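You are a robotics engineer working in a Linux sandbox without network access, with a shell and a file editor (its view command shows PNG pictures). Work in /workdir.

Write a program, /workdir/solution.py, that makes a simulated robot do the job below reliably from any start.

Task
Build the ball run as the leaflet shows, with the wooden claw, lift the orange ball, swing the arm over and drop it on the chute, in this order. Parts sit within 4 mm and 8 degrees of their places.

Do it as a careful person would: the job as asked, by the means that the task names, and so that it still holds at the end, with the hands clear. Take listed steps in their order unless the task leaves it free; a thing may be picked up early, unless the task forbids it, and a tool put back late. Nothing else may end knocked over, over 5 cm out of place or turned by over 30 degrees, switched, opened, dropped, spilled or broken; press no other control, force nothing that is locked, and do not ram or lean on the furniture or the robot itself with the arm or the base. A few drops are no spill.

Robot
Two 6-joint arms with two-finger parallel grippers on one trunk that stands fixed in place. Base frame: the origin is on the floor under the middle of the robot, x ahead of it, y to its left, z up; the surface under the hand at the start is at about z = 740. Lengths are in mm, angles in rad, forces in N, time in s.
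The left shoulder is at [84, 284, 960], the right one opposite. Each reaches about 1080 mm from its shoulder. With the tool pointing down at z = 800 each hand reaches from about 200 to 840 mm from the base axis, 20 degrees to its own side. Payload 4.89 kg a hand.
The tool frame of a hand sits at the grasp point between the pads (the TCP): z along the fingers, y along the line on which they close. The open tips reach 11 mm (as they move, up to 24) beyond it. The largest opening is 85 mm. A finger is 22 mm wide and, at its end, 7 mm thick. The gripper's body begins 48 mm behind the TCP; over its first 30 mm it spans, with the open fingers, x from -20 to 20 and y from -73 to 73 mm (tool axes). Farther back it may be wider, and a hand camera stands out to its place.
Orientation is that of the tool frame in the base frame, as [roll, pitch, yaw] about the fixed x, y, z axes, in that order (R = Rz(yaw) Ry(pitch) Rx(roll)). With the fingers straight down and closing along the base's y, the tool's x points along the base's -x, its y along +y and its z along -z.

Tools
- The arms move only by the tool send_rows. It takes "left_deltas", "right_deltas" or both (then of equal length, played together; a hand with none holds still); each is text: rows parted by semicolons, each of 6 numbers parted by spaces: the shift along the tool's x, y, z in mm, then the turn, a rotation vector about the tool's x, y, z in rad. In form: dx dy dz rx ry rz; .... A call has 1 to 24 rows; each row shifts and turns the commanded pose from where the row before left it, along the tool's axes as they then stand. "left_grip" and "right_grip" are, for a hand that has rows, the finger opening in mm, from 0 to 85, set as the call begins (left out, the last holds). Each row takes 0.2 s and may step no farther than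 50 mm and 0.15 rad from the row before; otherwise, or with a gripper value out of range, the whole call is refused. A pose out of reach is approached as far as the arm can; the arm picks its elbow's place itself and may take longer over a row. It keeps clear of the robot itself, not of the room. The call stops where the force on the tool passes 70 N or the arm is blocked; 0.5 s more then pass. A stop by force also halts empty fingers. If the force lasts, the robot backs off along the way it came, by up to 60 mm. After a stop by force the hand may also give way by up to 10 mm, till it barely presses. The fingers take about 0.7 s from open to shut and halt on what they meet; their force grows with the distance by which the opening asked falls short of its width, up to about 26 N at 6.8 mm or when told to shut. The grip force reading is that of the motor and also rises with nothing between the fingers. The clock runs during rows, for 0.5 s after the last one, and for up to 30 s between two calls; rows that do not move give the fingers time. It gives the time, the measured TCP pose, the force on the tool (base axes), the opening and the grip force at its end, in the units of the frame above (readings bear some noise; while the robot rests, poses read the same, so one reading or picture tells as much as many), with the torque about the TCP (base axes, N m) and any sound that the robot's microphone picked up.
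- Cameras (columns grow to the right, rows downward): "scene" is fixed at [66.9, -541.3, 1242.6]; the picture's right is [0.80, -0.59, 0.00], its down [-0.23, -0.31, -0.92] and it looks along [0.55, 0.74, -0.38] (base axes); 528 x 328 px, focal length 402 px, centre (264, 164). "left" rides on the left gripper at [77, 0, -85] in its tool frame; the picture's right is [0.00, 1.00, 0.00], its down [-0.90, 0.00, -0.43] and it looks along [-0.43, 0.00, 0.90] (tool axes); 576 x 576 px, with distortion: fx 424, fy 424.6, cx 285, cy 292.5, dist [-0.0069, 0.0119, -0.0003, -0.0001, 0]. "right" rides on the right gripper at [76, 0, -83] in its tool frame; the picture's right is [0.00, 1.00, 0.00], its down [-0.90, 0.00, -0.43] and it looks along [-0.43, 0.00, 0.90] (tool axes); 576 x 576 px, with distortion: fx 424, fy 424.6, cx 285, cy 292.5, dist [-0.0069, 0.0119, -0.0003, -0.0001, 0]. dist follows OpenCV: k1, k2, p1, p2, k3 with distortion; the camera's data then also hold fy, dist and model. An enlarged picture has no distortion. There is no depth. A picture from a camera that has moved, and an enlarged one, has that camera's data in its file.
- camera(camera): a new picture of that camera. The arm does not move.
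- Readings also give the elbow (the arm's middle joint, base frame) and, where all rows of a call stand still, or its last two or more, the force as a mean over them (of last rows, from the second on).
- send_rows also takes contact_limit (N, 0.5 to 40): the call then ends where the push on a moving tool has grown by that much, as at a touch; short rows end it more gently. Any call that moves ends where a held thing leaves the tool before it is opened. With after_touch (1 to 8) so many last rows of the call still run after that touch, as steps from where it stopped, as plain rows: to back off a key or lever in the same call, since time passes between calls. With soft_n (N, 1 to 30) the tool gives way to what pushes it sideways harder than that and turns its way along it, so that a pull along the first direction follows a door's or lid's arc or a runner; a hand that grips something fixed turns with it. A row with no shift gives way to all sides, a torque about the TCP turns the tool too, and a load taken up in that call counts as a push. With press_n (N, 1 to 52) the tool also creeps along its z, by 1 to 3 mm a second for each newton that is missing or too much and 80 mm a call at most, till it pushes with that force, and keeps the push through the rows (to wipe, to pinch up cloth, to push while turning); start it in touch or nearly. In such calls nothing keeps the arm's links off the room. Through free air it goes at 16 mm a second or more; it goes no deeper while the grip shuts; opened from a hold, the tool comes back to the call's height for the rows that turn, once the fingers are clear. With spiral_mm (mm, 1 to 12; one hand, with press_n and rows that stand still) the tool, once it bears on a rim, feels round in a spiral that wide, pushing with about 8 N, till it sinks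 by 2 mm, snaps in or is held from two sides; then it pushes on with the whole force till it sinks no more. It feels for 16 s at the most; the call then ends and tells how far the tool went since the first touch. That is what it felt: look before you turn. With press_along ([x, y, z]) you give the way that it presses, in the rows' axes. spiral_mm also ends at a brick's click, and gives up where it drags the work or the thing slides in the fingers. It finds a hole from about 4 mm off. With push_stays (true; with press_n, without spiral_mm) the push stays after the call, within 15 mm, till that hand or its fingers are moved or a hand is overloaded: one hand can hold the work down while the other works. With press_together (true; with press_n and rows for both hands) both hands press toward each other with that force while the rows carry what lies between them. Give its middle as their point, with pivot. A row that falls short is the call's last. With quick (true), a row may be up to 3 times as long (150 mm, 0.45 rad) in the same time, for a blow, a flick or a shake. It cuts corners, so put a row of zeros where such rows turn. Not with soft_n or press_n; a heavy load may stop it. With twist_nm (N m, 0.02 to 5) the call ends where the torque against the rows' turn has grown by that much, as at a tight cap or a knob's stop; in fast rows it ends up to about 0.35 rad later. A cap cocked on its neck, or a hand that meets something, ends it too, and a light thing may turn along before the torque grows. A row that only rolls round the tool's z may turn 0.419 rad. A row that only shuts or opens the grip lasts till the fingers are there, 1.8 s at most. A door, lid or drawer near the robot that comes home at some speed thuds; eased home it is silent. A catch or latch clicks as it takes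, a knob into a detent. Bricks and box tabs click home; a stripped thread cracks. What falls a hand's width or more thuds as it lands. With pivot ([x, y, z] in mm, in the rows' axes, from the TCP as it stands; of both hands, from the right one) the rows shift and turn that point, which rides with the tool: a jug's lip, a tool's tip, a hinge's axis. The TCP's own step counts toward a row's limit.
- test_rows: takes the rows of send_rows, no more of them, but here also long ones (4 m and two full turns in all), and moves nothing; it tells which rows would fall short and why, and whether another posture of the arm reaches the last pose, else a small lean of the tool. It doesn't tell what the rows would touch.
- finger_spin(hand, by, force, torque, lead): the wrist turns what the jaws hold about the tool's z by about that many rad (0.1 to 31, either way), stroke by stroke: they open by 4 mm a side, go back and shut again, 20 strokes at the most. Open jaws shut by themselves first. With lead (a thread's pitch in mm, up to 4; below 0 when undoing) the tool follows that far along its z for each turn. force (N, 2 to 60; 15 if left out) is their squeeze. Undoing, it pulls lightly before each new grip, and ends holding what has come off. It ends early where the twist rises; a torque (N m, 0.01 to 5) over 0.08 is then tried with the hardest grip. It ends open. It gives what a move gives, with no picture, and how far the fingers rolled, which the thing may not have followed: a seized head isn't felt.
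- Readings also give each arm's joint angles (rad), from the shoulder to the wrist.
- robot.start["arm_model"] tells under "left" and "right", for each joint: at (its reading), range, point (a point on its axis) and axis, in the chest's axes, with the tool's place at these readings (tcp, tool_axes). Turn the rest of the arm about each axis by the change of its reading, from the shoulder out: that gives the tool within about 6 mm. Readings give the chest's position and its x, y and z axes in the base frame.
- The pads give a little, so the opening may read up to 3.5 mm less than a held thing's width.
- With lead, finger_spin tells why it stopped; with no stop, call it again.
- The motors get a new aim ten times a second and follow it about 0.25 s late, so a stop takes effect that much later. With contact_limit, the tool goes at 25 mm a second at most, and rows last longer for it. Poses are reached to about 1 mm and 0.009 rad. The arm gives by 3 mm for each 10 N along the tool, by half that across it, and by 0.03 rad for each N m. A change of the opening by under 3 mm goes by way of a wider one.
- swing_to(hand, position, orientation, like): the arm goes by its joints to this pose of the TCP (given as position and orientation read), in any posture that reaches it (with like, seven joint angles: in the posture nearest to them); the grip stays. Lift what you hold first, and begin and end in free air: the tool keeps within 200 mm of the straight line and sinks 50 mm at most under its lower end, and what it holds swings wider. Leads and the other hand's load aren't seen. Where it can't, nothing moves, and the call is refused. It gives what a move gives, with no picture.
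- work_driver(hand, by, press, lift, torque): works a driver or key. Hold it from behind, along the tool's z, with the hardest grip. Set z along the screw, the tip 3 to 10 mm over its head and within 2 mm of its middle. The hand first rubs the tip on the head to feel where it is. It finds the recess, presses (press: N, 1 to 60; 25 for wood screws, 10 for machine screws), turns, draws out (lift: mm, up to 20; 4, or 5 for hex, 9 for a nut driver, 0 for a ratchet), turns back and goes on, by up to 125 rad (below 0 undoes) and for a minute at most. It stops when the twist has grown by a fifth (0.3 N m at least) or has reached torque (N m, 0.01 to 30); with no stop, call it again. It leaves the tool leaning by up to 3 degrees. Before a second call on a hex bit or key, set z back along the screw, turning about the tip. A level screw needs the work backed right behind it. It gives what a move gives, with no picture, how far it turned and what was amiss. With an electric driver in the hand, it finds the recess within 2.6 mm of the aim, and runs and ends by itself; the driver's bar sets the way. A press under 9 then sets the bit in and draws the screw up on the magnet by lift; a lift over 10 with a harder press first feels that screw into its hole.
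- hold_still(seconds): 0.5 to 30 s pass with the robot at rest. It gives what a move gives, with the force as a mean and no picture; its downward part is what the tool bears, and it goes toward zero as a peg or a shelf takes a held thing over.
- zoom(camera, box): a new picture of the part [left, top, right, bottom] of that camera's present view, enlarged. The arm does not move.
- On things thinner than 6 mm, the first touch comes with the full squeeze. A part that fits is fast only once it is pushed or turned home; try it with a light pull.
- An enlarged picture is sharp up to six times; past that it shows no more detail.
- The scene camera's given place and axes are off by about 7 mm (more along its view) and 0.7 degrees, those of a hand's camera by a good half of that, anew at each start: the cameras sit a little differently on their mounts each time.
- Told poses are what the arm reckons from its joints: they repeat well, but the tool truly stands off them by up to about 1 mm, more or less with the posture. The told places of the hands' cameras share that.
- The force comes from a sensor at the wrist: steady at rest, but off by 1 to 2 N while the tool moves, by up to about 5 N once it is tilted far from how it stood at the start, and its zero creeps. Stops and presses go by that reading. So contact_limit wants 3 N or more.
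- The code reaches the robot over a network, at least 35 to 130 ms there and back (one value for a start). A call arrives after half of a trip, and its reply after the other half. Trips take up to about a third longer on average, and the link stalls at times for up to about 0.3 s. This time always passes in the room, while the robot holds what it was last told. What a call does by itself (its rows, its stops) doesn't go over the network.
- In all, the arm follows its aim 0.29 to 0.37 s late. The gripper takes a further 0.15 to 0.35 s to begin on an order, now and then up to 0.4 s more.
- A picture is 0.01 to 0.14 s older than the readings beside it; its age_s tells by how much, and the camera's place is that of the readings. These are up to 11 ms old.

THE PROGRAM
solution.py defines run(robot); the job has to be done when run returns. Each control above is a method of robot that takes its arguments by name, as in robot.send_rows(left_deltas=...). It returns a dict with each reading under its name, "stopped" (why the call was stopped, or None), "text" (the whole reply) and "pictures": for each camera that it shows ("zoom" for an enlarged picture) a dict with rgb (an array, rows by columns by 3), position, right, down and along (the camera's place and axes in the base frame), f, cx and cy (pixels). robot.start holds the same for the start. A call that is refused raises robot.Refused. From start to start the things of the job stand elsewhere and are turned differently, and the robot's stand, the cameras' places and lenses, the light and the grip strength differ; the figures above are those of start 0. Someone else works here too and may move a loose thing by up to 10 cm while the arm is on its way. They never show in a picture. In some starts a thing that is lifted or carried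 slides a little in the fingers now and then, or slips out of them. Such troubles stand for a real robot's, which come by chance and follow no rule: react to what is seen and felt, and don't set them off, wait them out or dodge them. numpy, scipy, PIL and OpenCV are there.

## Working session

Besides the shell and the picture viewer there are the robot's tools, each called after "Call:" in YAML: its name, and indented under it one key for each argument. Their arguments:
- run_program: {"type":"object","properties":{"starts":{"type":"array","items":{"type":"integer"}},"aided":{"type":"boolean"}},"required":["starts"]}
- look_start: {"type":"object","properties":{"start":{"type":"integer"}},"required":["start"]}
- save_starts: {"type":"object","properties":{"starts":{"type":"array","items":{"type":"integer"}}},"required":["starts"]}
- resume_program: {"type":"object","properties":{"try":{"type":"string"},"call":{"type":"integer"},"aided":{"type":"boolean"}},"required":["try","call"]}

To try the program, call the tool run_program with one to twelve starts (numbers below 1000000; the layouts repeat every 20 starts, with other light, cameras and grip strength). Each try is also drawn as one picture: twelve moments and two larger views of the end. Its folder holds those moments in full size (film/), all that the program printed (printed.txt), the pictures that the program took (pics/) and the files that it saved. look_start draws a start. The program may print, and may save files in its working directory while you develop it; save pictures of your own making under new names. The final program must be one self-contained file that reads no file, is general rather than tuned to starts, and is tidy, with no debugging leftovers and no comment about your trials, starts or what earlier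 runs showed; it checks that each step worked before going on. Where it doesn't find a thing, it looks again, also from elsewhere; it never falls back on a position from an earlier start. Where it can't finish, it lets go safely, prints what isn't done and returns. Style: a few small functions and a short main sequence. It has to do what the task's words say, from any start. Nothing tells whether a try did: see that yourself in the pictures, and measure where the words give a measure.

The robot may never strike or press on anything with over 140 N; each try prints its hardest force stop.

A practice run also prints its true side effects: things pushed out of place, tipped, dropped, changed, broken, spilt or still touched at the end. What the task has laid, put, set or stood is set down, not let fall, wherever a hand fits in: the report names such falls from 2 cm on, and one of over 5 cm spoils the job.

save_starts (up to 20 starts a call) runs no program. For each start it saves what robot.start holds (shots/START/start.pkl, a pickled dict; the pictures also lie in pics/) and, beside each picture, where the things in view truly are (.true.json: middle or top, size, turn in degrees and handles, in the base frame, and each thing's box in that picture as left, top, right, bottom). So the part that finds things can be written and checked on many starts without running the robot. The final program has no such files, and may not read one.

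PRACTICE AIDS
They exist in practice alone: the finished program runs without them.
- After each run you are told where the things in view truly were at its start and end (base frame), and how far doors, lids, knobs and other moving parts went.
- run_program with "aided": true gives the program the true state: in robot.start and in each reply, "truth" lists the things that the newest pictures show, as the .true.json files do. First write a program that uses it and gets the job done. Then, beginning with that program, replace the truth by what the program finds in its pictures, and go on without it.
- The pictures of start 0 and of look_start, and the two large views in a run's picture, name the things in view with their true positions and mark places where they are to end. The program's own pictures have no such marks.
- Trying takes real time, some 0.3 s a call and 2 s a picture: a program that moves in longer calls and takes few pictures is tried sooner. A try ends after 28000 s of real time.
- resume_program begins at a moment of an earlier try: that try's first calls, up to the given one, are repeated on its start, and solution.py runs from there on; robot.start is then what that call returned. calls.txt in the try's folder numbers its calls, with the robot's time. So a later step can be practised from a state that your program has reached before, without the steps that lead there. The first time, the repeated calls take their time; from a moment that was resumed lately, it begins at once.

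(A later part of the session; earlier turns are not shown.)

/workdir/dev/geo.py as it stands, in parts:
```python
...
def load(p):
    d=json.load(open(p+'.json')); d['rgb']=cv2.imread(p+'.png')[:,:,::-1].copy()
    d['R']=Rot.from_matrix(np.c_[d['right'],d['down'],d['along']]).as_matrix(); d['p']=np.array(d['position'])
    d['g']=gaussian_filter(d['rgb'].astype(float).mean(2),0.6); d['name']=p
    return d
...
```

Call:
run_program:
  starts: [100,101,102,103,104,105,106,107,108,109,110,111]

```text
start 100: the program ran to its end; ended at 854 s after 440 calls; force stops 0; side effects: none; picture: runs/021_start100/film.png
truly, at the start (base frame, mm): tall trestle middle [580.0, -155.0, 802.0], turned 0.0 degrees; middle trestle middle [580.0, -210.0, 797.0], turned 0.0 degrees; short trestle middle [580.0, -100.0, 793.0], turned 0.0 degrees; long card chute middle [545.0, 4.0, 772.0], turned -162.0 degrees; cloth tape roll middle [546.0, 426.0, 778.0], turned 159.0 degrees; green backstop middle [580.0, -265.0, 803.0], turned 0.0 degrees; wooden claw middle [598.0, 249.0, 910.0], turned to 0.0 degrees (shut 0.0, open 22.0); orange ball middle [565.0, 280.0, 804.0], turned 90.0 degrees; claw finger middle [583.0, 298.0, 910.0], turned to 0.0 degrees (shut 0.0, open 22.0); arm boom middle [695.0, 280.0, 905.0], turned to 34.8 degrees (shut 0.0, open 35.0); orange t-shirt middle [912.0, 501.0, 1085.0], its own corners (two of the hem, then the upper outer ends) [[885.0, 543.0, 1051.0], [922.0, 504.0, 1051.0], [888.0, 392.0, 1051.0], [878.0, 470.0, 1051.0]], the middle of its top edge [897.0, 479.0, 1120.0], 16% lying open; arm turret middle [735.0, 280.0, 796.0], turned to 0.0 degrees (shut 0.0, open 90.0); course plate middle [735.0, -10.0, 761.0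], turned -90.0 degrees
truly, at the end (base frame, mm): tall trestle middle [735.0, 114.0, 803.0], turned 0.0 degrees; middle trestle middle [734.0, 44.0, 798.0], turned 0.0 degrees; short trestle middle [734.0, -26.0, 793.0], turned 0.0 degrees; long card chute middle [734.0, 37.0, 838.0], turned -90.0 degrees; cloth tape roll middle [734.0, -96.0, 787.0], turned 78.0 degrees; green backstop middle [734.0, -157.0, 804.0], turned 0.0 degrees; wooden claw middle [770.0, 146.0, 895.0], turned to 21.3 degrees (shut 0.0, open 22.0); orange ball middle [748.0, -112.0, 784.0], turned -145.0 degrees; claw finger middle [706.0, 127.0, 896.0], turned to 21.3 degrees (shut 0.0, open 22.0); arm boom middle [735.0, 236.0, 902.0], turned to 30.3 degrees (shut 0.0, open 35.0); arm deck middle [660.0, 80.0, 765.0], turned -90.0 degrees; purple t-shirt middle [918.0, -250.0, 1085.0], its own corners (two of the hem, then the upper outer ends) [[969.0, -261.0, 1052.0], [963.0, -224.0, 1051.0], [891.0, -191.0, 1051.0], [924.0, -362.0, 1057.0]], the middle of its top edge [869.0, -263.0, 1051.0], 17% lying open; arm turret middle [735.0, 280.0, 796.0], turned to 89.8 degrees (shut 0.0, open 90.0); course plate middle [734.0, -11.0, 761.0], turned -90.0 degrees; ball run leaflet middle [935.0, 80.0, 873.0], turned -90.0 degrees
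truly, parts that move: wooden claw turns from 0 (shut) to 22 (open) degrees: 0 at the start, 0 to 21.4 on the way, 21.3 at the end; claw finger turns from 0 (shut) to 22 (open) degrees: 0 at the start, 0 to 21.4 on the way, 21.3 at the end; arm boom turns from 0 (shut) to 35 (open) degrees: 34.8 at the start, -0 to 34.8 on the way, 30.3 at the end; arm turret turns from 0 (shut) to 90 (open) degrees: 0 at the start, 0 to 90 on the way, 89.8 at the end
The ball run is built, and the ball has rolled down the chute into the tape roll.

start 101: the program ran to its end; ended at 740 s after 389 calls; force stops 0; side effects: none; picture: runs/021_start101/film.png
truly, at the start (base frame, mm): tall trestle middle [680.0, -355.0, 802.0], turned 0.0 degrees; middle trestle middle [680.0, -410.0, 797.0], turned 0.0 degrees; short trestle middle [680.0, -300.0, 793.0], turned 0.0 degrees; long card chute middle [680.0, -173.0, 773.0], turned 87.0 degrees; cloth tape roll middle [565.0, 15.0, 772.0], turned -163.0 degrees; green backstop middle [680.0, -465.0, 803.0], turned 0.0 degrees; wooden claw middle [698.0, 50.0, 910.0], turned to 0.0 degrees (shut 0.0, open 22.0); orange ball middle [665.0, 80.0, 804.0], turned 90.0 degrees; claw finger middle [683.0, 98.0, 910.0], turned to 0.0 degrees (shut 0.0, open 22.0); arm boom middle [795.0, 80.0, 905.0], turned to 34.8 degrees (shut 0.0, open 35.0); arm turret middle [835.0, 80.0, 796.0], turned to 0.0 degrees (shut 0.0, open 90.0)
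truly, at the end (base frame, mm): tall trestle middle [835.0, -85.0, 803.0], turned 0.0 degrees; middle trestle middle [835.0, -155.0, 798.0], turned 0.0 degrees; short trestle middle [835.0, -226.0, 793.0], turned -1.0 degrees; long card chute middle [835.0, -164.0, 838.0], turned -90.0 degrees; cloth tape roll middle [836.0, -296.0, 787.0], turned 137.0 degrees; green backstop middle [834.0, -357.0, 804.0], turned 0.0 degrees; wooden claw middle [870.0, -53.0, 899.0], turned to 22.0 degrees (shut 0.0, open 22.0); orange ball middle [822.0, -307.0, 784.0], turned 113.0 degrees; claw finger middle [806.0, -71.0, 900.0], turned to 22.0 degrees (shut 0.0, open 22.0); arm boom middle [835.0, 38.0, 903.0], turned to 32.1 degrees (shut 0.0, open 35.0); arm deck middle [760.0, -120.0, 765.0], turned -90.0 degrees; purple t-shirt middle [1018.0, -450.0, 1085.0], its own corners (two of the hem, then the upper outer ends) [[1069.0, -461.0, 1052.0], [1063.0, -424.0, 1051.0], [991.0, -391.0, 1051.0], [1024.0, -561.0, 1057.0]], the middle of its top edge [970.0, -463.0, 1051.0], 17% lying open; arm turret middle [835.0, 80.0, 796.0], turned to 89.7 degrees (shut 0.0, open 90.0); course plate middle [834.0, -211.0, 761.0], turned -90.0 degrees; ball run leaflet middle [1035.0, -120.0, 873.0], turned -90.0 degrees
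truly, parts that move: wooden claw turns from 0 (shut) to 22 (open) degrees: 0 at the start, 0 to 22 on the way, 22 at the end; claw finger turns from 0 (shut) to 22 (open) degrees: 0 at the start, 0 to 22 on the way, 22 at the end; arm boom turns from 0 (shut) to 35 (open) degrees: 34.8 at the start, -0 to 34.8 on the way, 32.1 at the end; arm turret turns from 0 (shut) to 90 (open) degrees: 0 at the start, 0 to 90 on the way, 89.7 at the end
The ball run is built, and the ball has rolled down the chute into the tape roll.

start 102: the program ran to its end; ended at 887 s after 438 calls; force stops 0; side effects: none; picture: runs/021_start102/film.png
truly, at the start (base frame, mm): tall trestle middle [680.0, -255.0, 802.0], turned 0.0 degrees; middle trestle middle [680.0, -310.0, 797.0], turned 0.0 degrees; short trestle middle [680.0, -200.0, 793.0], turned 0.0 degrees; long card chute middle [698.0, -79.0, 773.0], turned 110.0 degrees; cloth tape roll middle [736.0, 326.0, 778.0], turned -144.0 degrees; green backstop middle [680.0, -365.0, 803.0], turned 0.0 degrees; wooden claw middle [698.0, 150.0, 910.0], turned to 0.0 degrees (shut 0.0, open 22.0); orange ball middle [665.0, 180.0, 804.0], turned 90.0 degrees; claw finger middle [683.0, 198.0, 910.0], turned to 0.0 degrees (shut 0.0, open 22.0); arm boom middle [795.0, 180.0, 905.0], turned to 34.8 degrees (shut 0.0, open 35.0); purple t-shirt middle [1018.0, -350.0, 1085.0], its own corners (two of the hem, then the upper outer ends) [[1069.0, -361.0, 1052.0], [1063.0, -324.0, 1051.0], [991.0, -291.0, 1051.0], [1024.0, -461.0, 1057.0]], the middle of its top edge [970.0, -363.0, 1051.0], 17% lying open; arm turret middle [835.0, 180.0, 796.0], turned to 0.0 degrees (shut 0.0, open 90.0)
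truly, at the end (base frame, mm): tall trestle middle [835.0, 14.0, 803.0], turned -1.0 degrees; middle trestle middle [835.0, -56.0, 798.0], turned -1.0 degrees; short trestle middle [835.0, -126.0, 793.0], turned -1.0 degrees; long card chute middle [835.0, -63.0, 838.0], turned -90.0 degrees; cloth tape roll middle [835.0, -195.0, 787.0], turned 143.0 degrees; green backstop middle [834.0, -257.0, 804.0], turned 1.0 degrees; wooden claw middle [871.0, 47.0, 897.0], turned to 22.0 degrees (shut 0.0, open 22.0); orange ball middle [818.0, -208.0, 784.0], turned 138.0 degrees; claw finger middle [807.0, 28.0, 898.0], turned to 22.0 degrees (shut 0.0, open 22.0); arm boom middle [835.0, 137.0, 903.0], turned to 31.2 degrees (shut 0.0, open 35.0); arm deck middle [760.0, -20.0, 765.0], turned -90.0 degrees; purple t-shirt middle [1018.0, -350.0, 1085.0], its own corners (two of the hem, then the upper outer ends) [[1069.0, -361.0, 1052.0], [1063.0, -324.0, 1051.0], [991.0, -291.0, 1051.0], [1024.0, -461.0, 1057.0]], the middle of its top edge [970.0, -363.0, 1051.0], 17% lying open; arm turret middle [835.0, 180.0, 796.0], turned to 90.0 degrees (shut 0.0, open 90.0); course plate middle [835.0, -111.0, 761.0], turned -90.0 degrees; ball run leaflet middle [1035.0, -20.0, 873.0], turned -90.0 degrees
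truly, parts that move: wooden claw turns from 0 (shut) to 22 (open) degrees: 0 at the start, 0 to 22 on the way, 22 at the end; claw finger turns from 0 (shut) to 22 (open) degrees: 0 at the start, 0 to 22 on the way, 22 at the end; arm boom turns from 0 (shut) to 35 (open) degrees: 34.8 at the start, 0 to 34.8 on the way, 31.2 at the end; arm turret turns from 0 (shut) to 90 (open) degrees: 0 at the start, 0 to 90 on the way, 90 at the end
The ball run is built, and the ball has rolled down the chute into the tape roll.

start 103: the program ran to its end; ended at 882 s after 437 calls; force stops 0; side effects: none; picture: runs/021_start103/film.png
truly, at the start (base frame, mm): tall trestle middle [580.0, -205.0, 802.0], turned 0.0 degrees; middle trestle middle [580.0, -260.0, 797.0], turned 0.0 degrees; short trestle middle [580.0, -150.0, 793.0], turned 0.0 degrees; long card chute middle [596.0, 66.0, 771.0], turned 89.0 degrees; cloth tape roll middle [551.0, 442.0, 776.0], turned -85.0 degrees; green backstop middle [580.0, -315.0, 803.0], turned 0.0 degrees; wooden claw middle [598.0, 199.0, 910.0], turned to 0.0 degrees (shut 0.0, open 22.0); orange ball middle [565.0, 230.0, 804.0], turned 90.0 degrees; arm boom middle [695.0, 230.0, 905.0], turned to 34.8 degrees (shut 0.0, open 35.0); claw finger middle [583.0, 248.0, 910.0], turned to 0.0 degrees (shut 0.0, open 22.0); arm turret middle [735.0, 230.0, 796.0], turned to 0.0 degrees (shut 0.0, open 90.0); purple t-shirt middle [918.0, -300.0, 1085.0], its own corners (two of the hem, then the upper outer ends) [[969.0, -311.0, 1052.0], [963.0, -274.0, 1051.0], [891.0, -241.0, 1051.0], [924.0, -412.0, 1057.0]], the middle of its top edge [869.0, -313.0, 1051.0], 17% lying open; course plate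 middle [735.0, -60.0, 761.0], turned -90.0 degrees; arm deck middle [660.0, 30.0, 765.0], turned -90.0 degrees; ball run leaflet middle [936.0, 36.0, 873.0], turned -89.0 degrees
truly, at the end (base frame, mm): tall trestle middle [736.0, 66.0, 803.0], turned 0.0 degrees; middle trestle middle [736.0, -4.0, 798.0], turned 0.0 degrees; short trestle middle [736.0, -74.0, 793.0], turned 1.0 degrees; long card chute middle [735.0, -13.0, 838.0], turned -90.0 degrees; cloth tape roll middle [733.0, -145.0, 787.0], turned 172.0 degrees; green backstop middle [735.0, -206.0, 804.0], turned 0.0 degrees; wooden claw middle [770.0, 95.0, 893.0], turned to 20.6 degrees (shut 0.0, open 22.0); orange ball middle [754.0, -150.0, 784.0], turned -150.0 degrees; claw finger middle [707.0, 76.0, 893.0], turned to 20.6 degrees (shut 0.0, open 22.0); arm boom middle [735.0, 185.0, 901.0], turned to 29.1 degrees (shut 0.0, open 35.0); arm deck middle [660.0, 30.0, 765.0], turned -90.0 degrees; purple t-shirt middle [918.0, -300.0, 1085.0], its own corners (two of the hem, then the upper outer ends) [[969.0, -311.0, 1052.0], [963.0, -274.0, 1051.0], [891.0, -241.0, 1051.0], [924.0, -412.0, 1057.0]], the middle of its top edge [869.0, -313.0, 1051.0], 17% lying open; arm turret middle [735.0, 230.0, 796.0], turned to 90.0 degrees (shut 0.0, open 90.0); course plate middle [735.0, -59.0, 761.0], turned -90.0 degrees; ball run leaflet middle [936.0, 36.0, 873.0], turned -89.0 degrees
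truly, parts that move: wooden claw turns from 0 (shut) to 22 (open) degrees: 0 at the start, 0 to 22 on the way, 20.6 at the end; arm boom turns from 0 (shut) to 35 (open) degrees: 34.8 at the start, -0 to 34.8 on the way, 29.1 at the end; claw finger turns from 0 (shut) to 22 (open) degrees: 0 at the start, 0 to 22 on the way, 20.6 at the end; arm turret turns from 0 (shut) to 90 (open) degrees: 0 at the start, 0 to 90 on the way, 90 at the end
The ball run is built, and the ball has rolled down the chute into the tape roll.

start 104: the program ran to its end; ended at 875 s after 443 calls; force stops 0; side effects: none; picture: runs/021_start104/film.png
truly, at the start (base frame, mm): tall trestle middle [580.0, -255.0, 802.0], turned 0.0 degrees; middle trestle middle [580.0, -310.0, 797.0], turned 0.0 degrees; short trestle middle [580.0, -200.0, 793.0], turned 0.0 degrees; long card chute middle [571.0, 45.0, 772.0], turned -84.0 degrees; cloth tape roll middle [482.0, 297.0, 774.0], turned -73.0 degrees; green backstop middle [580.0, -365.0, 803.0], turned 0.0 degrees; wooden claw middle [598.0, 149.0, 910.0], turned to 0.0 degrees (shut 0.0, open 22.0); orange ball middle [565.0, 180.0, 804.0], turned 90.0 degrees; claw finger middle [583.0, 198.0, 910.0], turned to 0.0 degrees (shut 0.0, open 22.0); arm boom middle [695.0, 180.0, 905.0], turned to 34.8 degrees (shut 0.0, open 35.0); purple t-shirt middle [918.0, -350.0, 1085.0], its own corners (two of the hem, then the upper outer ends) [[969.0, -361.0, 1052.0], [963.0, -324.0, 1051.0], [891.0, -291.0, 1051.0], [924.0, -462.0, 1057.0]], the middle of its top edge [869.0, -363.0, 1051.0], 17% lying open; course plate middle [735.0, -110.0, 761.0], turned -90.0 degrees; arm turret middle [735.0,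 180.0, 796.0], turned to 0.0 degrees (shut 0.0, open 90.0); arm deck middle [660.0, -20.0, 765.0], turned -90.0 degrees
truly, at the end (base frame, mm): tall trestle middle [735.0, 14.0, 803.0], turned 0.0 degrees; middle trestle middle [735.0, -56.0, 798.0], turned 0.0 degrees; short trestle middle [735.0, -126.0, 793.0], turned 0.0 degrees; long card chute middle [735.0, -62.0, 838.0], turned -90.0 degrees; cloth tape roll middle [735.0, -195.0, 787.0], turned -152.0 degrees; green backstop middle [734.0, -257.0, 804.0], turned 0.0 degrees; wooden claw middle [770.0, 46.0, 897.0], turned to 21.3 degrees (shut 0.0, open 22.0); orange ball middle [728.0, -215.0, 784.0], turned 137.0 degrees; claw finger middle [707.0, 28.0, 897.0], turned to 21.3 degrees (shut 0.0, open 22.0); arm boom middle [735.0, 136.0, 902.0], turned to 30.9 degrees (shut 0.0, open 35.0); arm deck middle [660.0, -20.0, 765.0], turned -90.0 degrees; purple t-shirt middle [918.0, -350.0, 1085.0], its own corners (two of the hem, then the upper outer ends) [[969.0, -361.0, 1052.0], [963.0, -324.0, 1051.0], [891.0, -291.0, 1051.0], [924.0, -462.0, 1057.0]], the middle of its top edge [869.0, -363.0, 1051.0], 17% lying open; arm turret middle [735.0, 180.0, 796.0], turned to 89.9 degrees (shut 0.0, open 90.0); course plate middle [734.0, -111.0, 761.0], turned -90.0 degrees; ball run leaflet middle [935.0, -20.0, 873.0], turned -90.0 degrees
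truly, parts that move: wooden claw turns from 0 (shut) to 22 (open) degrees: 0 at the start, 0 to 22 on the way, 21.3 at the end; claw finger turns from 0 (shut) to 22 (open) degrees: 0 at the start, 0 to 22 on the way, 21.3 at the end; arm boom turns from 0 (shut) to 35 (open) degrees: 34.8 at the start, -0 to 34.8 on the way, 30.9 at the end; arm turret turns from 0 (shut) to 90 (open) degrees: 0 at the start, 0 to 90 on the way, 89.9 at the end
The ball run is built, and the ball has rolled down the chute into the tape roll.

start 105: the program ran to its end; ended at 865 s after 438 calls; force stops 0; side effects: none; picture: runs/021_start105/film.png
truly, at the start (base frame, mm): tall trestle middle [580.0, -255.0, 802.0], turned 0.0 degrees; middle trestle middle [580.0, -310.0, 797.0], turned 0.0 degrees; short trestle middle [580.0, -200.0, 793.0], turned 0.0 degrees; long card chute middle [537.0, -72.0, 771.0], turned -3.0 degrees; cloth tape roll middle [545.0, 390.0, 776.0], turned -172.0 degrees; green backstop middle [580.0, -365.0, 803.0], turned 0.0 degrees; wooden claw middle [598.0, 149.0, 910.0], turned to 0.0 degrees (shut 0.0, open 22.0); orange ball middle [565.0, 180.0, 804.0], turned 90.0 degrees; claw finger middle [583.0, 198.0, 910.0], turned to 0.0 degrees (shut 0.0, open 22.0); arm boom middle [695.0, 180.0, 905.0], turned to 34.8 degrees (shut 0.0, open 35.0); purple t-shirt middle [918.0, -350.0, 1085.0], its own corners (two of the hem, then the upper outer ends) [[969.0, -361.0, 1052.0], [963.0, -324.0, 1051.0], [891.0, -291.0, 1051.0], [924.0, -461.0, 1057.0]], the middle of its top edge [870.0, -363.0, 1051.0], 17% lying open; course plate middle [735.0, -110.0, 761.0], turned -90.0 degrees; arm turret middle [735.0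, 180.0, 796.0], turned to 0.0 degrees (shut 0.0, open 90.0); orange t-shirt middle [912.0, 401.0, 1085.0], its own corners (two of the hem, then the upper outer ends) [[885.0, 443.0, 1051.0], [922.0, 404.0, 1051.0], [888.0, 292.0, 1051.0], [878.0, 370.0, 1051.0]], the middle of its top edge [897.0, 379.0, 1120.0], 16% lying open; arm deck middle [660.0, -20.0, 765.0], turned -90.0 degrees
truly, at the end (base frame, mm): tall trestle middle [734.0, 15.0, 803.0], turned 0.0 degrees; middle trestle middle [735.0, -56.0, 798.0], turned 0.0 degrees; short trestle middle [735.0, -126.0, 793.0], turned 0.0 degrees; long card chute middle [735.0, -62.0, 838.0], turned -90.0 degrees; cloth tape roll middle [735.0, -195.0, 787.0], turned -154.0 degrees; green backstop middle [735.0, -256.0, 804.0], turned 0.0 degrees; wooden claw middle [770.0, 48.0, 900.0], turned to 21.6 degrees (shut 0.0, open 22.0); orange ball middle [718.0, -206.0, 784.0], turned 91.0 degrees; claw finger middle [706.0, 29.0, 901.0], turned to 21.6 degrees (shut 0.0, open 22.0); arm boom middle [735.0, 138.0, 904.0], turned to 32.5 degrees (shut 0.0, open 35.0); arm deck middle [660.0, -20.0, 765.0], turned -90.0 degrees; purple t-shirt middle [918.0, -350.0, 1085.0], its own corners (two of the hem, then the upper outer ends) [[969.0, -361.0, 1052.0], [963.0, -324.0, 1051.0], [891.0, -291.0, 1051.0], [924.0, -461.0, 1057.0]], the middle of its top edge [870.0, -363.0, 1051.0], 17% lying open; arm turret middle [735.0, 180.0, 796.0], turned to 89.9 degrees (shut 0.0, open 90.0); course plate middle [734.0, -111.0, 761.0], turned -90.0 degrees; ball run leaflet middle [935.0, -20.0, 873.0], turned -90.0 degrees
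truly, parts that move: wooden claw turns from 0 (shut) to 22 (open) degrees: 0 at the start, 0 to 21.6 on the way, 21.6 at the end; claw finger turns from 0 (shut) to 22 (open) degrees: 0 at the start, 0 to 21.6 on the way, 21.6 at the end; arm boom turns from 0 (shut) to 35 (open) degrees: 34.8 at the start, -0 to 34.8 on the way, 32.5 at the end; arm turret turns from 0 (shut) to 90 (open) degrees: 0 at the start, 0 to 90 on the way, 89.9 at the end
The ball run is built, and the ball has rolled down the chute into the tape roll.

start 106: the program ran to its end; ended at 1064 s after 530 calls; force stops 0; side effects: none; picture: runs/021_start106/film.png
truly, at the start (base frame, mm): tall trestle middle [530.0, -205.0, 802.0], turned 0.0 degrees; middle trestle middle [530.0, -260.0, 797.0], turned 0.0 degrees; short trestle middle [530.0, -150.0, 793.0], turned 0.0 degrees; long card chute middle [537.0, 80.0, 773.0], turned -99.0 degrees; cloth tape roll middle [556.0, 391.0, 778.0], turned 160.0 degrees; green backstop middle [530.0, -315.0, 803.0], turned 0.0 degrees; wooden claw middle [548.0, 199.0, 910.0], turned to 0.0 degrees (shut 0.0, open 22.0); orange ball middle [515.0, 230.0, 804.0], turned 90.0 degrees; arm boom middle [645.0, 230.0, 905.0], turned to 34.8 degrees (shut 0.0, open 35.0); claw finger middle [533.0, 248.0, 910.0], turned to 0.0 degrees (shut 0.0, open 22.0); arm turret middle [685.0, 230.0, 796.0], turned to 0.0 degrees (shut 0.0, open 90.0); purple t-shirt middle [868.0, -300.0, 1085.0], its own corners (two of the hem, then the upper outer ends) [[919.0, -311.0, 1052.0], [913.0, -274.0, 1051.0], [841.0, -241.0, 1051.0], [874.0, -412.0, 1057.0]], the middle of its top edge [819.0, -313.0, 1051.0], 17% lying open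; course plate middle [685.0, -60.0, 761.0], turned -90.0 degrees; arm deck middle [610.0, 30.0, 765.0], turned -90.0 degrees; ball run leaflet middle [885.0, 30.0, 873.0], turned -90.0 degrees
truly, at the end (base frame, mm): tall trestle middle [685.0, 65.0, 803.0], turned 0.0 degrees; middle trestle middle [685.0, -5.0, 798.0], turned 1.0 degrees; short trestle middle [685.0, -75.0, 793.0], turned 0.0 degrees; long card chute middle [685.0, -13.0, 837.0], turned -90.0 degrees; cloth tape roll middle [685.0, -145.0, 787.0], turned 66.0 degrees; green backstop middle [685.0, -206.0, 804.0], turned 0.0 degrees; wooden claw middle [718.0, 97.0, 899.0], turned to 22.0 degrees (shut 0.0, open 22.0); orange ball middle [672.0, -162.0, 784.0], turned 114.0 degrees; claw finger middle [654.0, 79.0, 900.0], turned to 22.0 degrees (shut 0.0, open 22.0); arm boom middle [684.0, 187.0, 903.0], turned to 31.9 degrees (shut 0.0, open 35.0); arm deck middle [610.0, 30.0, 765.0], turned -90.0 degrees; purple t-shirt middle [868.0, -300.0, 1085.0], its own corners (two of the hem, then the upper outer ends) [[919.0, -311.0, 1052.0], [913.0, -274.0, 1051.0], [841.0, -241.0, 1051.0], [874.0, -412.0, 1057.0]], the middle of its top edge [819.0, -313.0, 1051.0], 17% lying open; arm turret middle [685.0, 230.0, 796.0], turned to 88.9 degrees (shut 0.0, open 90.0); course plate middle [685.0, -60.0, 761.0], turned -90.0 degrees; ball run leaflet middle [885.0, 30.0, 873.0], turned -90.0 degrees
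truly, parts that move: wooden claw turns from 0 (shut) to 22 (open) degrees: 0 at the start, 0 to 22 on the way, 22 at the end; arm boom turns from 0 (shut) to 35 (open) degrees: 34.8 at the start, -0 to 34.8 on the way, 31.9 at the end; claw finger turns from 0 (shut) to 22 (open) degrees: 0 at the start, 0 to 22 on the way, 22 at the end; arm turret turns from 0 (shut) to 90 (open) degrees: 0 at the start, 0 to 89.4 on the way, 88.9 at the end
The ball run is built, and the ball has rolled down the chute into the tape roll.

start 107: the program ran to its end; ended at 877 s after 440 calls; force stops 0; side effects: none; picture: runs/021_start107/film.png
truly, at the start (base frame, mm): tall trestle middle [730.0, -305.0, 802.0], turned 0.0 degrees; middle trestle middle [730.0, -360.0, 797.0], turned 0.0 degrees; short trestle middle [730.0, -250.0, 793.0], turned 0.0 degrees; long card chute middle [761.0, -40.0, 772.0], turned -96.0 degrees; cloth tape roll middle [696.0, 277.0, 778.0], turned -122.0 degrees; green backstop middle [730.0, -415.0, 803.0], turned 0.0 degrees; wooden claw middle [748.0, 100.0, 910.0], turned to 0.0 degrees (shut 0.0, open 22.0); orange ball middle [715.0, 130.0, 804.0], turned 90.0 degrees; claw finger middle [733.0, 148.0, 910.0], turned to 0.0 degrees (shut 0.0, open 22.0); arm boom middle [845.0, 130.0, 905.0], turned to 34.8 degrees (shut 0.0, open 35.0)
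truly, at the end (base frame, mm): tall trestle middle [884.0, -35.0, 803.0], turned 0.0 degrees; middle trestle middle [884.0, -106.0, 798.0], turned 0.0 degrees; short trestle middle [885.0, -176.0, 793.0], turned 0.0 degrees; long card chute middle [885.0, -114.0, 837.0], turned -90.0 degrees; cloth tape roll middle [885.0, -245.0, 787.0], turned 166.0 degrees; green backstop middle [884.0, -306.0, 804.0], turned 0.0 degrees; wooden claw middle [921.0, -3.0, 896.0], turned to 22.0 degrees (shut 0.0, open 22.0); orange ball middle [866.0, -252.0, 784.0], turned 101.0 degrees; claw finger middle [857.0, -22.0, 897.0], turned to 22.0 degrees (shut 0.0, open 22.0); arm boom middle [885.0, 86.0, 902.0], turned to 30.7 degrees (shut 0.0, open 35.0); arm deck middle [810.0, -70.0, 765.0], turned -90.0 degrees; purple t-shirt middle [1068.0, -400.0, 1085.0], its own corners (two of the hem, then the upper outer ends) [[1119.0, -411.0, 1052.0], [1113.0, -374.0, 1051.0], [1041.0, -341.0, 1051.0], [1074.0, -511.0, 1057.0]], the middle of its top edge [1020.0, -413.0, 1051.0], 17% lying open; arm turret middle [885.0, 130.0, 796.0], turned to 90.0 degrees (shut 0.0, open 90.0); course plate middle [884.0, -161.0, 761.0], turned -90.0 degrees; ball run leaflet middle [1085.0, -70.0, 873.0], turned -90.0 degrees
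truly, parts that move: wooden claw turns from 0 (shut) to 22 (open) degrees: 0 at the start, 0 to 22 on the way, 22 at the end; claw finger turns from 0 (shut) to 22 (open) degrees: 0 at the start, 0 to 22 on the way, 22 at the end; arm boom turns from 0 (shut) to 35 (open) degrees: 34.8 at the start, 0 to 34.8 on the way, 30.7 at the end; arm turret turns from 0 (shut) to 90 (open) degrees: 0 at the start, 0 to 90 on the way, 90 at the end
The ball run is built, and the ball has rolled down the chute into the tape roll.

start 108: the program ran to its end; ended at 841 s after 435 calls; force stops 0; side effects: none; picture: runs/021_start108/film.png
truly, at the start (base frame, mm): tall trestle middle [680.0, -155.0, 802.0], turned 0.0 degrees; middle trestle middle [680.0, -210.0, 797.0], turned 0.0 degrees; short trestle middle [680.0, -100.0, 793.0], turned 0.0 degrees; long card chute middle [626.0, 110.0, 769.0], turned -6.0 degrees; cloth tape roll middle [764.0, 437.0, 778.0], turned 46.0 degrees; green backstop middle [680.0, -265.0, 803.0], turned 0.0 degrees; wooden claw middle [698.0, 249.0, 910.0], turned to 0.0 degrees (shut 0.0, open 22.0); orange ball middle [665.0, 280.0, 804.0], turned 90.0 degrees; claw finger middle [683.0, 298.0, 910.0], turned to 0.0 degrees (shut 0.0, open 22.0); arm boom middle [795.0, 280.0, 905.0], turned to 34.8 degrees (shut 0.0, open 35.0); arm turret middle [835.0, 280.0, 796.0], turned to 0.0 degrees (shut 0.0, open 90.0); purple t-shirt middle [1018.0, -250.0, 1085.0], its own corners (two of the hem, then the upper outer ends) [[1069.0, -261.0, 1052.0], [1063.0, -224.0, 1051.0], [991.0, -191.0, 1051.0], [1024.0, -362.0, 1057.0]], the middle of its top edge [969.0, -263.0, 1051.0], 17% lying open
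truly, at the end (base frame, mm): tall trestle middle [834.0, 116.0, 803.0], turned 0.0 degrees; middle trestle middle [834.0, 46.0, 798.0], turned 0.0 degrees; short trestle middle [834.0, -24.0, 793.0], turned 0.0 degrees; long card chute middle [834.0, 38.0, 837.0], turned -90.0 degrees; cloth tape roll middle [834.0, -96.0, 787.0], turned -14.0 degrees; green backstop middle [834.0, -155.0, 804.0], turned -1.0 degrees; wooden claw middle [870.0, 147.0, 897.0], turned to 22.0 degrees (shut 0.0, open 22.0); orange ball middle [814.0, -100.0, 784.0], turned 105.0 degrees; claw finger middle [806.0, 128.0, 898.0], turned to 22.0 degrees (shut 0.0, open 22.0); arm boom middle [835.0, 237.0, 903.0], turned to 31.3 degrees (shut 0.0, open 35.0); arm deck middle [760.0, 80.0, 765.0], turned -90.0 degrees; purple t-shirt middle [1018.0, -250.0, 1085.0], its own corners (two of the hem, then the upper outer ends) [[1069.0, -261.0, 1052.0], [1063.0, -224.0, 1051.0], [991.0, -191.0, 1051.0], [1024.0, -362.0, 1057.0]], the middle of its top edge [969.0, -263.0, 1051.0], 17% lying open; arm turret middle [835.0, 280.0, 796.0], turned to 89.7 degrees (shut 0.0, open 90.0); course plate middle [835.0, -9.0, 761.0], turned -90.0 degrees; ball run leaflet middle [1035.0, 80.0, 873.0], turned -90.0 degrees
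truly, parts that move: wooden claw turns from 0 (shut) to 22 (open) degrees: 0 at the start, 0 to 22 on the way, 22 at the end; claw finger turns from 0 (shut) to 22 (open) degrees: 0 at the start, 0 to 22 on the way, 22 at the end; arm boom turns from 0 (shut) to 35 (open) degrees: 34.8 at the start, -0 to 34.8 on the way, 31.3 at the end; arm turret turns from 0 (shut) to 90 (open) degrees: 0 at the start, 0 to 90 on the way, 89.7 at the end
The ball run is built, and the ball has rolled down the chute into the tape roll.

start 109: the program ran to its end; ended at 880 s after 443 calls; force stops 0; side effects: none; picture: runs/021_start109/film.png
truly, at the start (base frame, mm): tall trestle middle [580.0, -255.0, 802.0], turned 0.0 degrees; middle trestle middle [580.0, -310.0, 797.0], turned 0.0 degrees; short trestle middle [580.0, -200.0, 793.0], turned 0.0 degrees; long card chute middle [491.0, -72.0, 765.0], turned -64.0 degrees; cloth tape roll middle [594.0, 358.0, 778.0], turned -121.0 degrees; green backstop middle [580.0, -365.0, 803.0], turned 0.0 degrees; wooden claw middle [598.0, 149.0, 910.0], turned to 0.0 degrees (shut 0.0, open 22.0); orange ball middle [565.0, 180.0, 804.0], turned 90.0 degrees; claw finger middle [583.0, 198.0, 910.0], turned to 0.0 degrees (shut 0.0, open 22.0); arm boom middle [695.0, 180.0, 905.0], turned to 34.8 degrees (shut 0.0, open 35.0); arm turret middle [735.0, 180.0, 796.0], turned to 0.0 degrees (shut 0.0, open 90.0); orange t-shirt middle [912.0, 401.0, 1085.0], its own corners (two of the hem, then the upper outer ends) [[885.0, 443.0, 1051.0], [922.0, 404.0, 1051.0], [888.0, 292.0, 1051.0], [878.0, 370.0, 1051.0]], the middle of its top edge [897.0, 379.0, 1120.0], 16% lying open; course plate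 middle [735.0, -110.0, 761.0], turned -90.0 degrees
truly, at the end (base frame, mm): tall trestle middle [735.0, 16.0, 803.0], turned 1.0 degrees; middle trestle middle [735.0, -54.0, 798.0], turned 0.0 degrees; short trestle middle [735.0, -124.0, 793.0], turned 0.0 degrees; long card chute middle [735.0, -62.0, 838.0], turned -90.0 degrees; cloth tape roll middle [735.0, -195.0, 787.0], turned 159.0 degrees; green backstop middle [735.0, -255.0, 804.0], turned 0.0 degrees; wooden claw middle [770.0, 45.0, 892.0], turned to 22.0 degrees (shut 0.0, open 22.0); orange ball middle [718.0, -207.0, 784.0], turned 121.0 degrees; claw finger middle [706.0, 27.0, 892.0], turned to 22.0 degrees (shut 0.0, open 22.0); arm boom middle [735.0, 135.0, 901.0], turned to 29.0 degrees (shut 0.0, open 35.0); arm deck middle [660.0, -20.0, 765.0], turned -90.0 degrees; purple t-shirt middle [918.0, -350.0, 1085.0], its own corners (two of the hem, then the upper outer ends) [[969.0, -361.0, 1052.0], [963.0, -324.0, 1051.0], [891.0, -291.0, 1051.0], [924.0, -461.0, 1057.0]], the middle of its top edge [870.0, -363.0, 1051.0], 17% lying open; arm turret middle [735.0, 180.0, 796.0], turned to 89.8 degrees (shut 0.0, open 90.0); course plate middle [735.0, -109.0, 761.0], turned -90.0 degrees; ball run leaflet middle [933.0, -16.0, 873.0], turned -90.0 degrees
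truly, parts that move: wooden claw turns from 0 (shut) to 22 (open) degrees: 0 at the start, 0 to 22 on the way, 22 at the end; claw finger turns from 0 (shut) to 22 (open) degrees: 0 at the start, 0 to 22 on the way, 22 at the end; arm boom turns from 0 (shut) to 35 (open) degrees: 34.8 at the start, -0 to 34.8 on the way, 29 at the end; arm turret turns from 0 (shut) to 90 (open) degrees: 0 at the start, 0 to 90 on the way, 89.8 at the end
The ball run is built, and the ball has rolled down the chute into the tape roll.

start 110: the program ran to its end; ended at 868 s after 435 calls; force stops 0; side effects: none; picture: runs/021_start110/film.png
truly, at the start (base frame, mm): tall trestle middle [580.0, -205.0, 802.0], turned 0.0 degrees; middle trestle middle [580.0, -260.0, 797.0], turned 0.0 degrees; short trestle middle [580.0, -150.0, 793.0], turned 0.0 degrees; long card chute middle [521.0, -60.0, 769.0], turned 23.0 degrees; cloth tape roll middle [540.0, 362.0, 778.0], turned 100.0 degrees; green backstop middle [580.0, -315.0, 803.0], turned 0.0 degrees; wooden claw middle [598.0, 199.0, 910.0], turned to 0.0 degrees (shut 0.0, open 22.0); orange ball middle [565.0, 230.0, 804.0], turned 90.0 degrees; claw finger middle [583.0, 248.0, 910.0], turned to 0.0 degrees (shut 0.0, open 22.0); arm boom middle [695.0, 230.0, 905.0], turned to 34.8 degrees (shut 0.0, open 35.0); arm turret middle [735.0, 230.0, 796.0], turned to 0.0 degrees (shut 0.0, open 90.0); purple t-shirt middle [918.0, -300.0, 1085.0], its own corners (two of the hem, then the upper outer ends) [[969.0, -311.0, 1052.0], [963.0, -274.0, 1051.0], [891.0, -241.0, 1051.0], [924.0, -412.0, 1057.0]], the middle of its top edge [869.0, -313.0, 1051.0], 17% lying open; arm deck middle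 [660.0, 30.0, 765.0], turned -90.0 degrees
truly, at the end (base frame, mm): tall trestle middle [735.0, 64.0, 803.0], turned 0.0 degrees; middle trestle middle [735.0, -6.0, 798.0], turned 0.0 degrees; short trestle middle [735.0, -76.0, 793.0], turned -1.0 degrees; long card chute middle [735.0, -13.0, 838.0], turned -90.0 degrees; cloth tape roll middle [735.0, -145.0, 787.0], turned 23.0 degrees; green backstop middle [734.0, -207.0, 804.0], turned 1.0 degrees; wooden claw middle [771.0, 96.0, 895.0], turned to 21.7 degrees (shut 0.0, open 22.0); orange ball middle [724.0, -157.0, 784.0], turned 109.0 degrees; claw finger middle [707.0, 77.0, 896.0], turned to 21.7 degrees (shut 0.0, open 22.0); arm boom middle [735.0, 186.0, 902.0], turned to 30.2 degrees (shut 0.0, open 35.0); arm deck middle [660.0, 30.0, 765.0], turned -90.0 degrees; purple t-shirt middle [918.0, -300.0, 1085.0], its own corners (two of the hem, then the upper outer ends) [[969.0, -311.0, 1052.0], [963.0, -274.0, 1051.0], [891.0, -241.0, 1051.0], [924.0, -412.0, 1057.0]], the middle of its top edge [869.0, -313.0, 1051.0], 17% lying open; arm turret middle [735.0, 230.0, 796.0], turned to 90.0 degrees (shut 0.0, open 90.0); course plate middle [735.0, -61.0, 761.0], turned -90.0 degrees; ball run leaflet middle [938.0, 35.0, 873.0], turned -90.0 degrees
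truly, parts that move: wooden claw turns from 0 (shut) to 22 (open) degrees: 0 at the start, 0 to 22 on the way, 21.7 at the end; claw finger turns from 0 (shut) to 22 (open) degrees: 0 at the start, 0 to 22 on the way, 21.7 at the end; arm boom turns from 0 (shut) to 35 (open) degrees: 34.8 at the start, -0 to 34.8 on the way, 30.2 at the end; arm turret turns from 0 (shut) to 90 (open) degrees: 0 at the start, 0 to 90 on the way, 90 at the end
The ball run is built, and the ball has rolled down the chute into the tape roll.

start 111: the program ran to its end; ended at 978 s after 489 calls; force stops 0; side effects: none; picture: runs/021_start111/film.png
truly, at the start (base frame, mm): tall trestle middle [580.0, -255.0, 802.0], turned 0.0 degrees; middle trestle middle [580.0, -310.0, 797.0], turned 0.0 degrees; short trestle middle [580.0, -200.0, 793.0], turned 0.0 degrees; long card chute middle [479.0, 179.0, 759.0], turned -87.0 degrees; cloth tape roll middle [608.0, 312.0, 778.0], turned 8.0 degrees; green backstop middle [580.0, -365.0, 803.0], turned 0.0 degrees; wooden claw middle [598.0, 149.0, 910.0], turned to 0.0 degrees (shut 0.0, open 22.0); orange ball middle [565.0, 180.0, 804.0], turned 90.0 degrees; claw finger middle [583.0, 198.0, 910.0], turned to 0.0 degrees (shut 0.0, open 22.0); arm boom middle [695.0, 180.0, 905.0], turned to 34.8 degrees (shut 0.0, open 35.0); arm turret middle [735.0, 180.0, 796.0], turned to 0.0 degrees (shut 0.0, open 90.0); purple t-shirt middle [918.0, -350.0, 1085.0], its own corners (two of the hem, then the upper outer ends) [[969.0, -361.0, 1052.0], [963.0, -324.0, 1051.0], [891.0, -291.0, 1051.0], [924.0, -462.0, 1057.0]], the middle of its top edge [869.0, -363.0, 1051.0], 17% lying open; arm deck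 middle [660.0, -20.0, 765.0], turned -90.0 degrees
truly, at the end (base frame, mm): tall trestle middle [735.0, 14.0, 803.0], turned -1.0 degrees; middle trestle middle [735.0, -56.0, 798.0], turned -1.0 degrees; short trestle middle [735.0, -126.0, 793.0], turned -1.0 degrees; long card chute middle [735.0, -63.0, 838.0], turned -90.0 degrees; cloth tape roll middle [735.0, -195.0, 787.0], turned -73.0 degrees; green backstop middle [734.0, -257.0, 804.0], turned 1.0 degrees; wooden claw middle [770.0, 47.0, 899.0], turned to 20.9 degrees (shut 0.0, open 22.0); orange ball middle [722.0, -204.0, 784.0], turned 65.0 degrees; claw finger middle [707.0, 28.0, 900.0], turned to 20.9 degrees (shut 0.0, open 22.0); arm boom middle [735.0, 137.0, 903.0], turned to 31.9 degrees (shut 0.0, open 35.0); arm deck middle [660.0, -20.0, 765.0], turned -90.0 degrees; purple t-shirt middle [918.0, -350.0, 1085.0], its own corners (two of the hem, then the upper outer ends) [[969.0, -361.0, 1052.0], [963.0, -324.0, 1051.0], [891.0, -291.0, 1051.0], [924.0, -462.0, 1057.0]], the middle of its top edge [869.0, -363.0, 1051.0], 17% lying open; arm turret middle [735.0, 180.0, 796.0], turned to 90.0 degrees (shut 0.0, open 90.0); course plate middle [734.0, -111.0, 761.0], turned -90.0 degrees; ball run leaflet middle [935.0, -20.0, 873.0], turned -90.0 degrees
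truly, parts that move: wooden claw turns from 0 (shut) to 22 (open) degrees: 0 at the start, 0 to 22 on the way, 20.9 at the end; claw finger turns from 0 (shut) to 22 (open) degrees: 0 at the start, 0 to 22 on the way, 20.9 at the end; arm boom turns from 0 (shut) to 35 (open) degrees: 34.8 at the start, 0 to 34.8 on the way, 31.9 at the end; arm turret turns from 0 (shut) to 90 (open) degrees: 0 at the start, 0 to 90 on the way, 90 at the end
The ball run is built, and the ball has rolled down the chute into the tape roll.
```

```bash
cd /workdir; python - <<'E'
import glob,pickle,numpy as np,cv2,json
for lay in (9,10):
    for d in sorted(glob.glob('runs/*_start*')):
        if int(d.split('start')[1])%20==lay:
            try: L=pickle.load(open(d+'/log.pkl','rb'))['log']
            except Exception: continue
            for l in L:
                t=[v for k,v in (l.get('truth') or {}).items() if 'leaflet' in k]
                if t: print(d,'first leaflet at t=%.0f'%l['time'],t[0]['centre']); break
print(sorted(glob.glob('runs/021_start100/film/*'))[-4:])
ims=[]
for s in range(100,112):
    f=sorted(glob.glob('runs/021_start%d/pics/*_zoom.png'%s),key=lambda f:int(f.split('/')[-1].split('_')[0]))[-1]
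    im=cv2.rotate(cv2.resize(cv2.imread(f),(260,260)),cv2.ROTATE_180); cv2.putText(im,str(s),(4,16),0,.6,(0,255,0),2); ims.append(im)
cv2.imwrite('/tmp/a.png',np.vstack([np.hstack(ims[:6]),np.hstack(ims[6:])]))
for s in (106,111):
    F=sorted(glob.glob('runs/021_start%d/pics/*_zoom.png'%s),key=lambda f:int(f.split('/')[-1].split('_')[0]))[17:-18]
    ims=[]
    for f in F:
        im=cv2.rotate(cv2.resize(cv2.imread(f),(130,130),interpolation=cv2.INTER_AREA),cv2.ROTATE_180); cv2.putText(im,f.split('/')[-1][:3],(2,12),0,.4,(0,255,0),1); ims.append(im)
    ims+=[0*ims[0]]*(-len(ims)%12)
    cv2.imwrite('/tmp/s%d.png'%s,np.vstack([np.hstack(ims[i:i+12]) for i in range(0,len(ims),12)]))
E
```

```text
runs/015_start49 first leaflet at t=11 [933.0, -16.0, 873.0]
runs/016_start69 first leaflet at t=13 [933.0, -16.0, 873.0]
runs/017_start70 first leaflet at t=11 [938.0, 35.0, 873.0]
['runs/021_start100/film/08_471s.png', 'runs/021_start100/film/09_586s.png', 'runs/021_start100/film/10_808s.png', 'runs/021_start100/film/11_854s.png']
```

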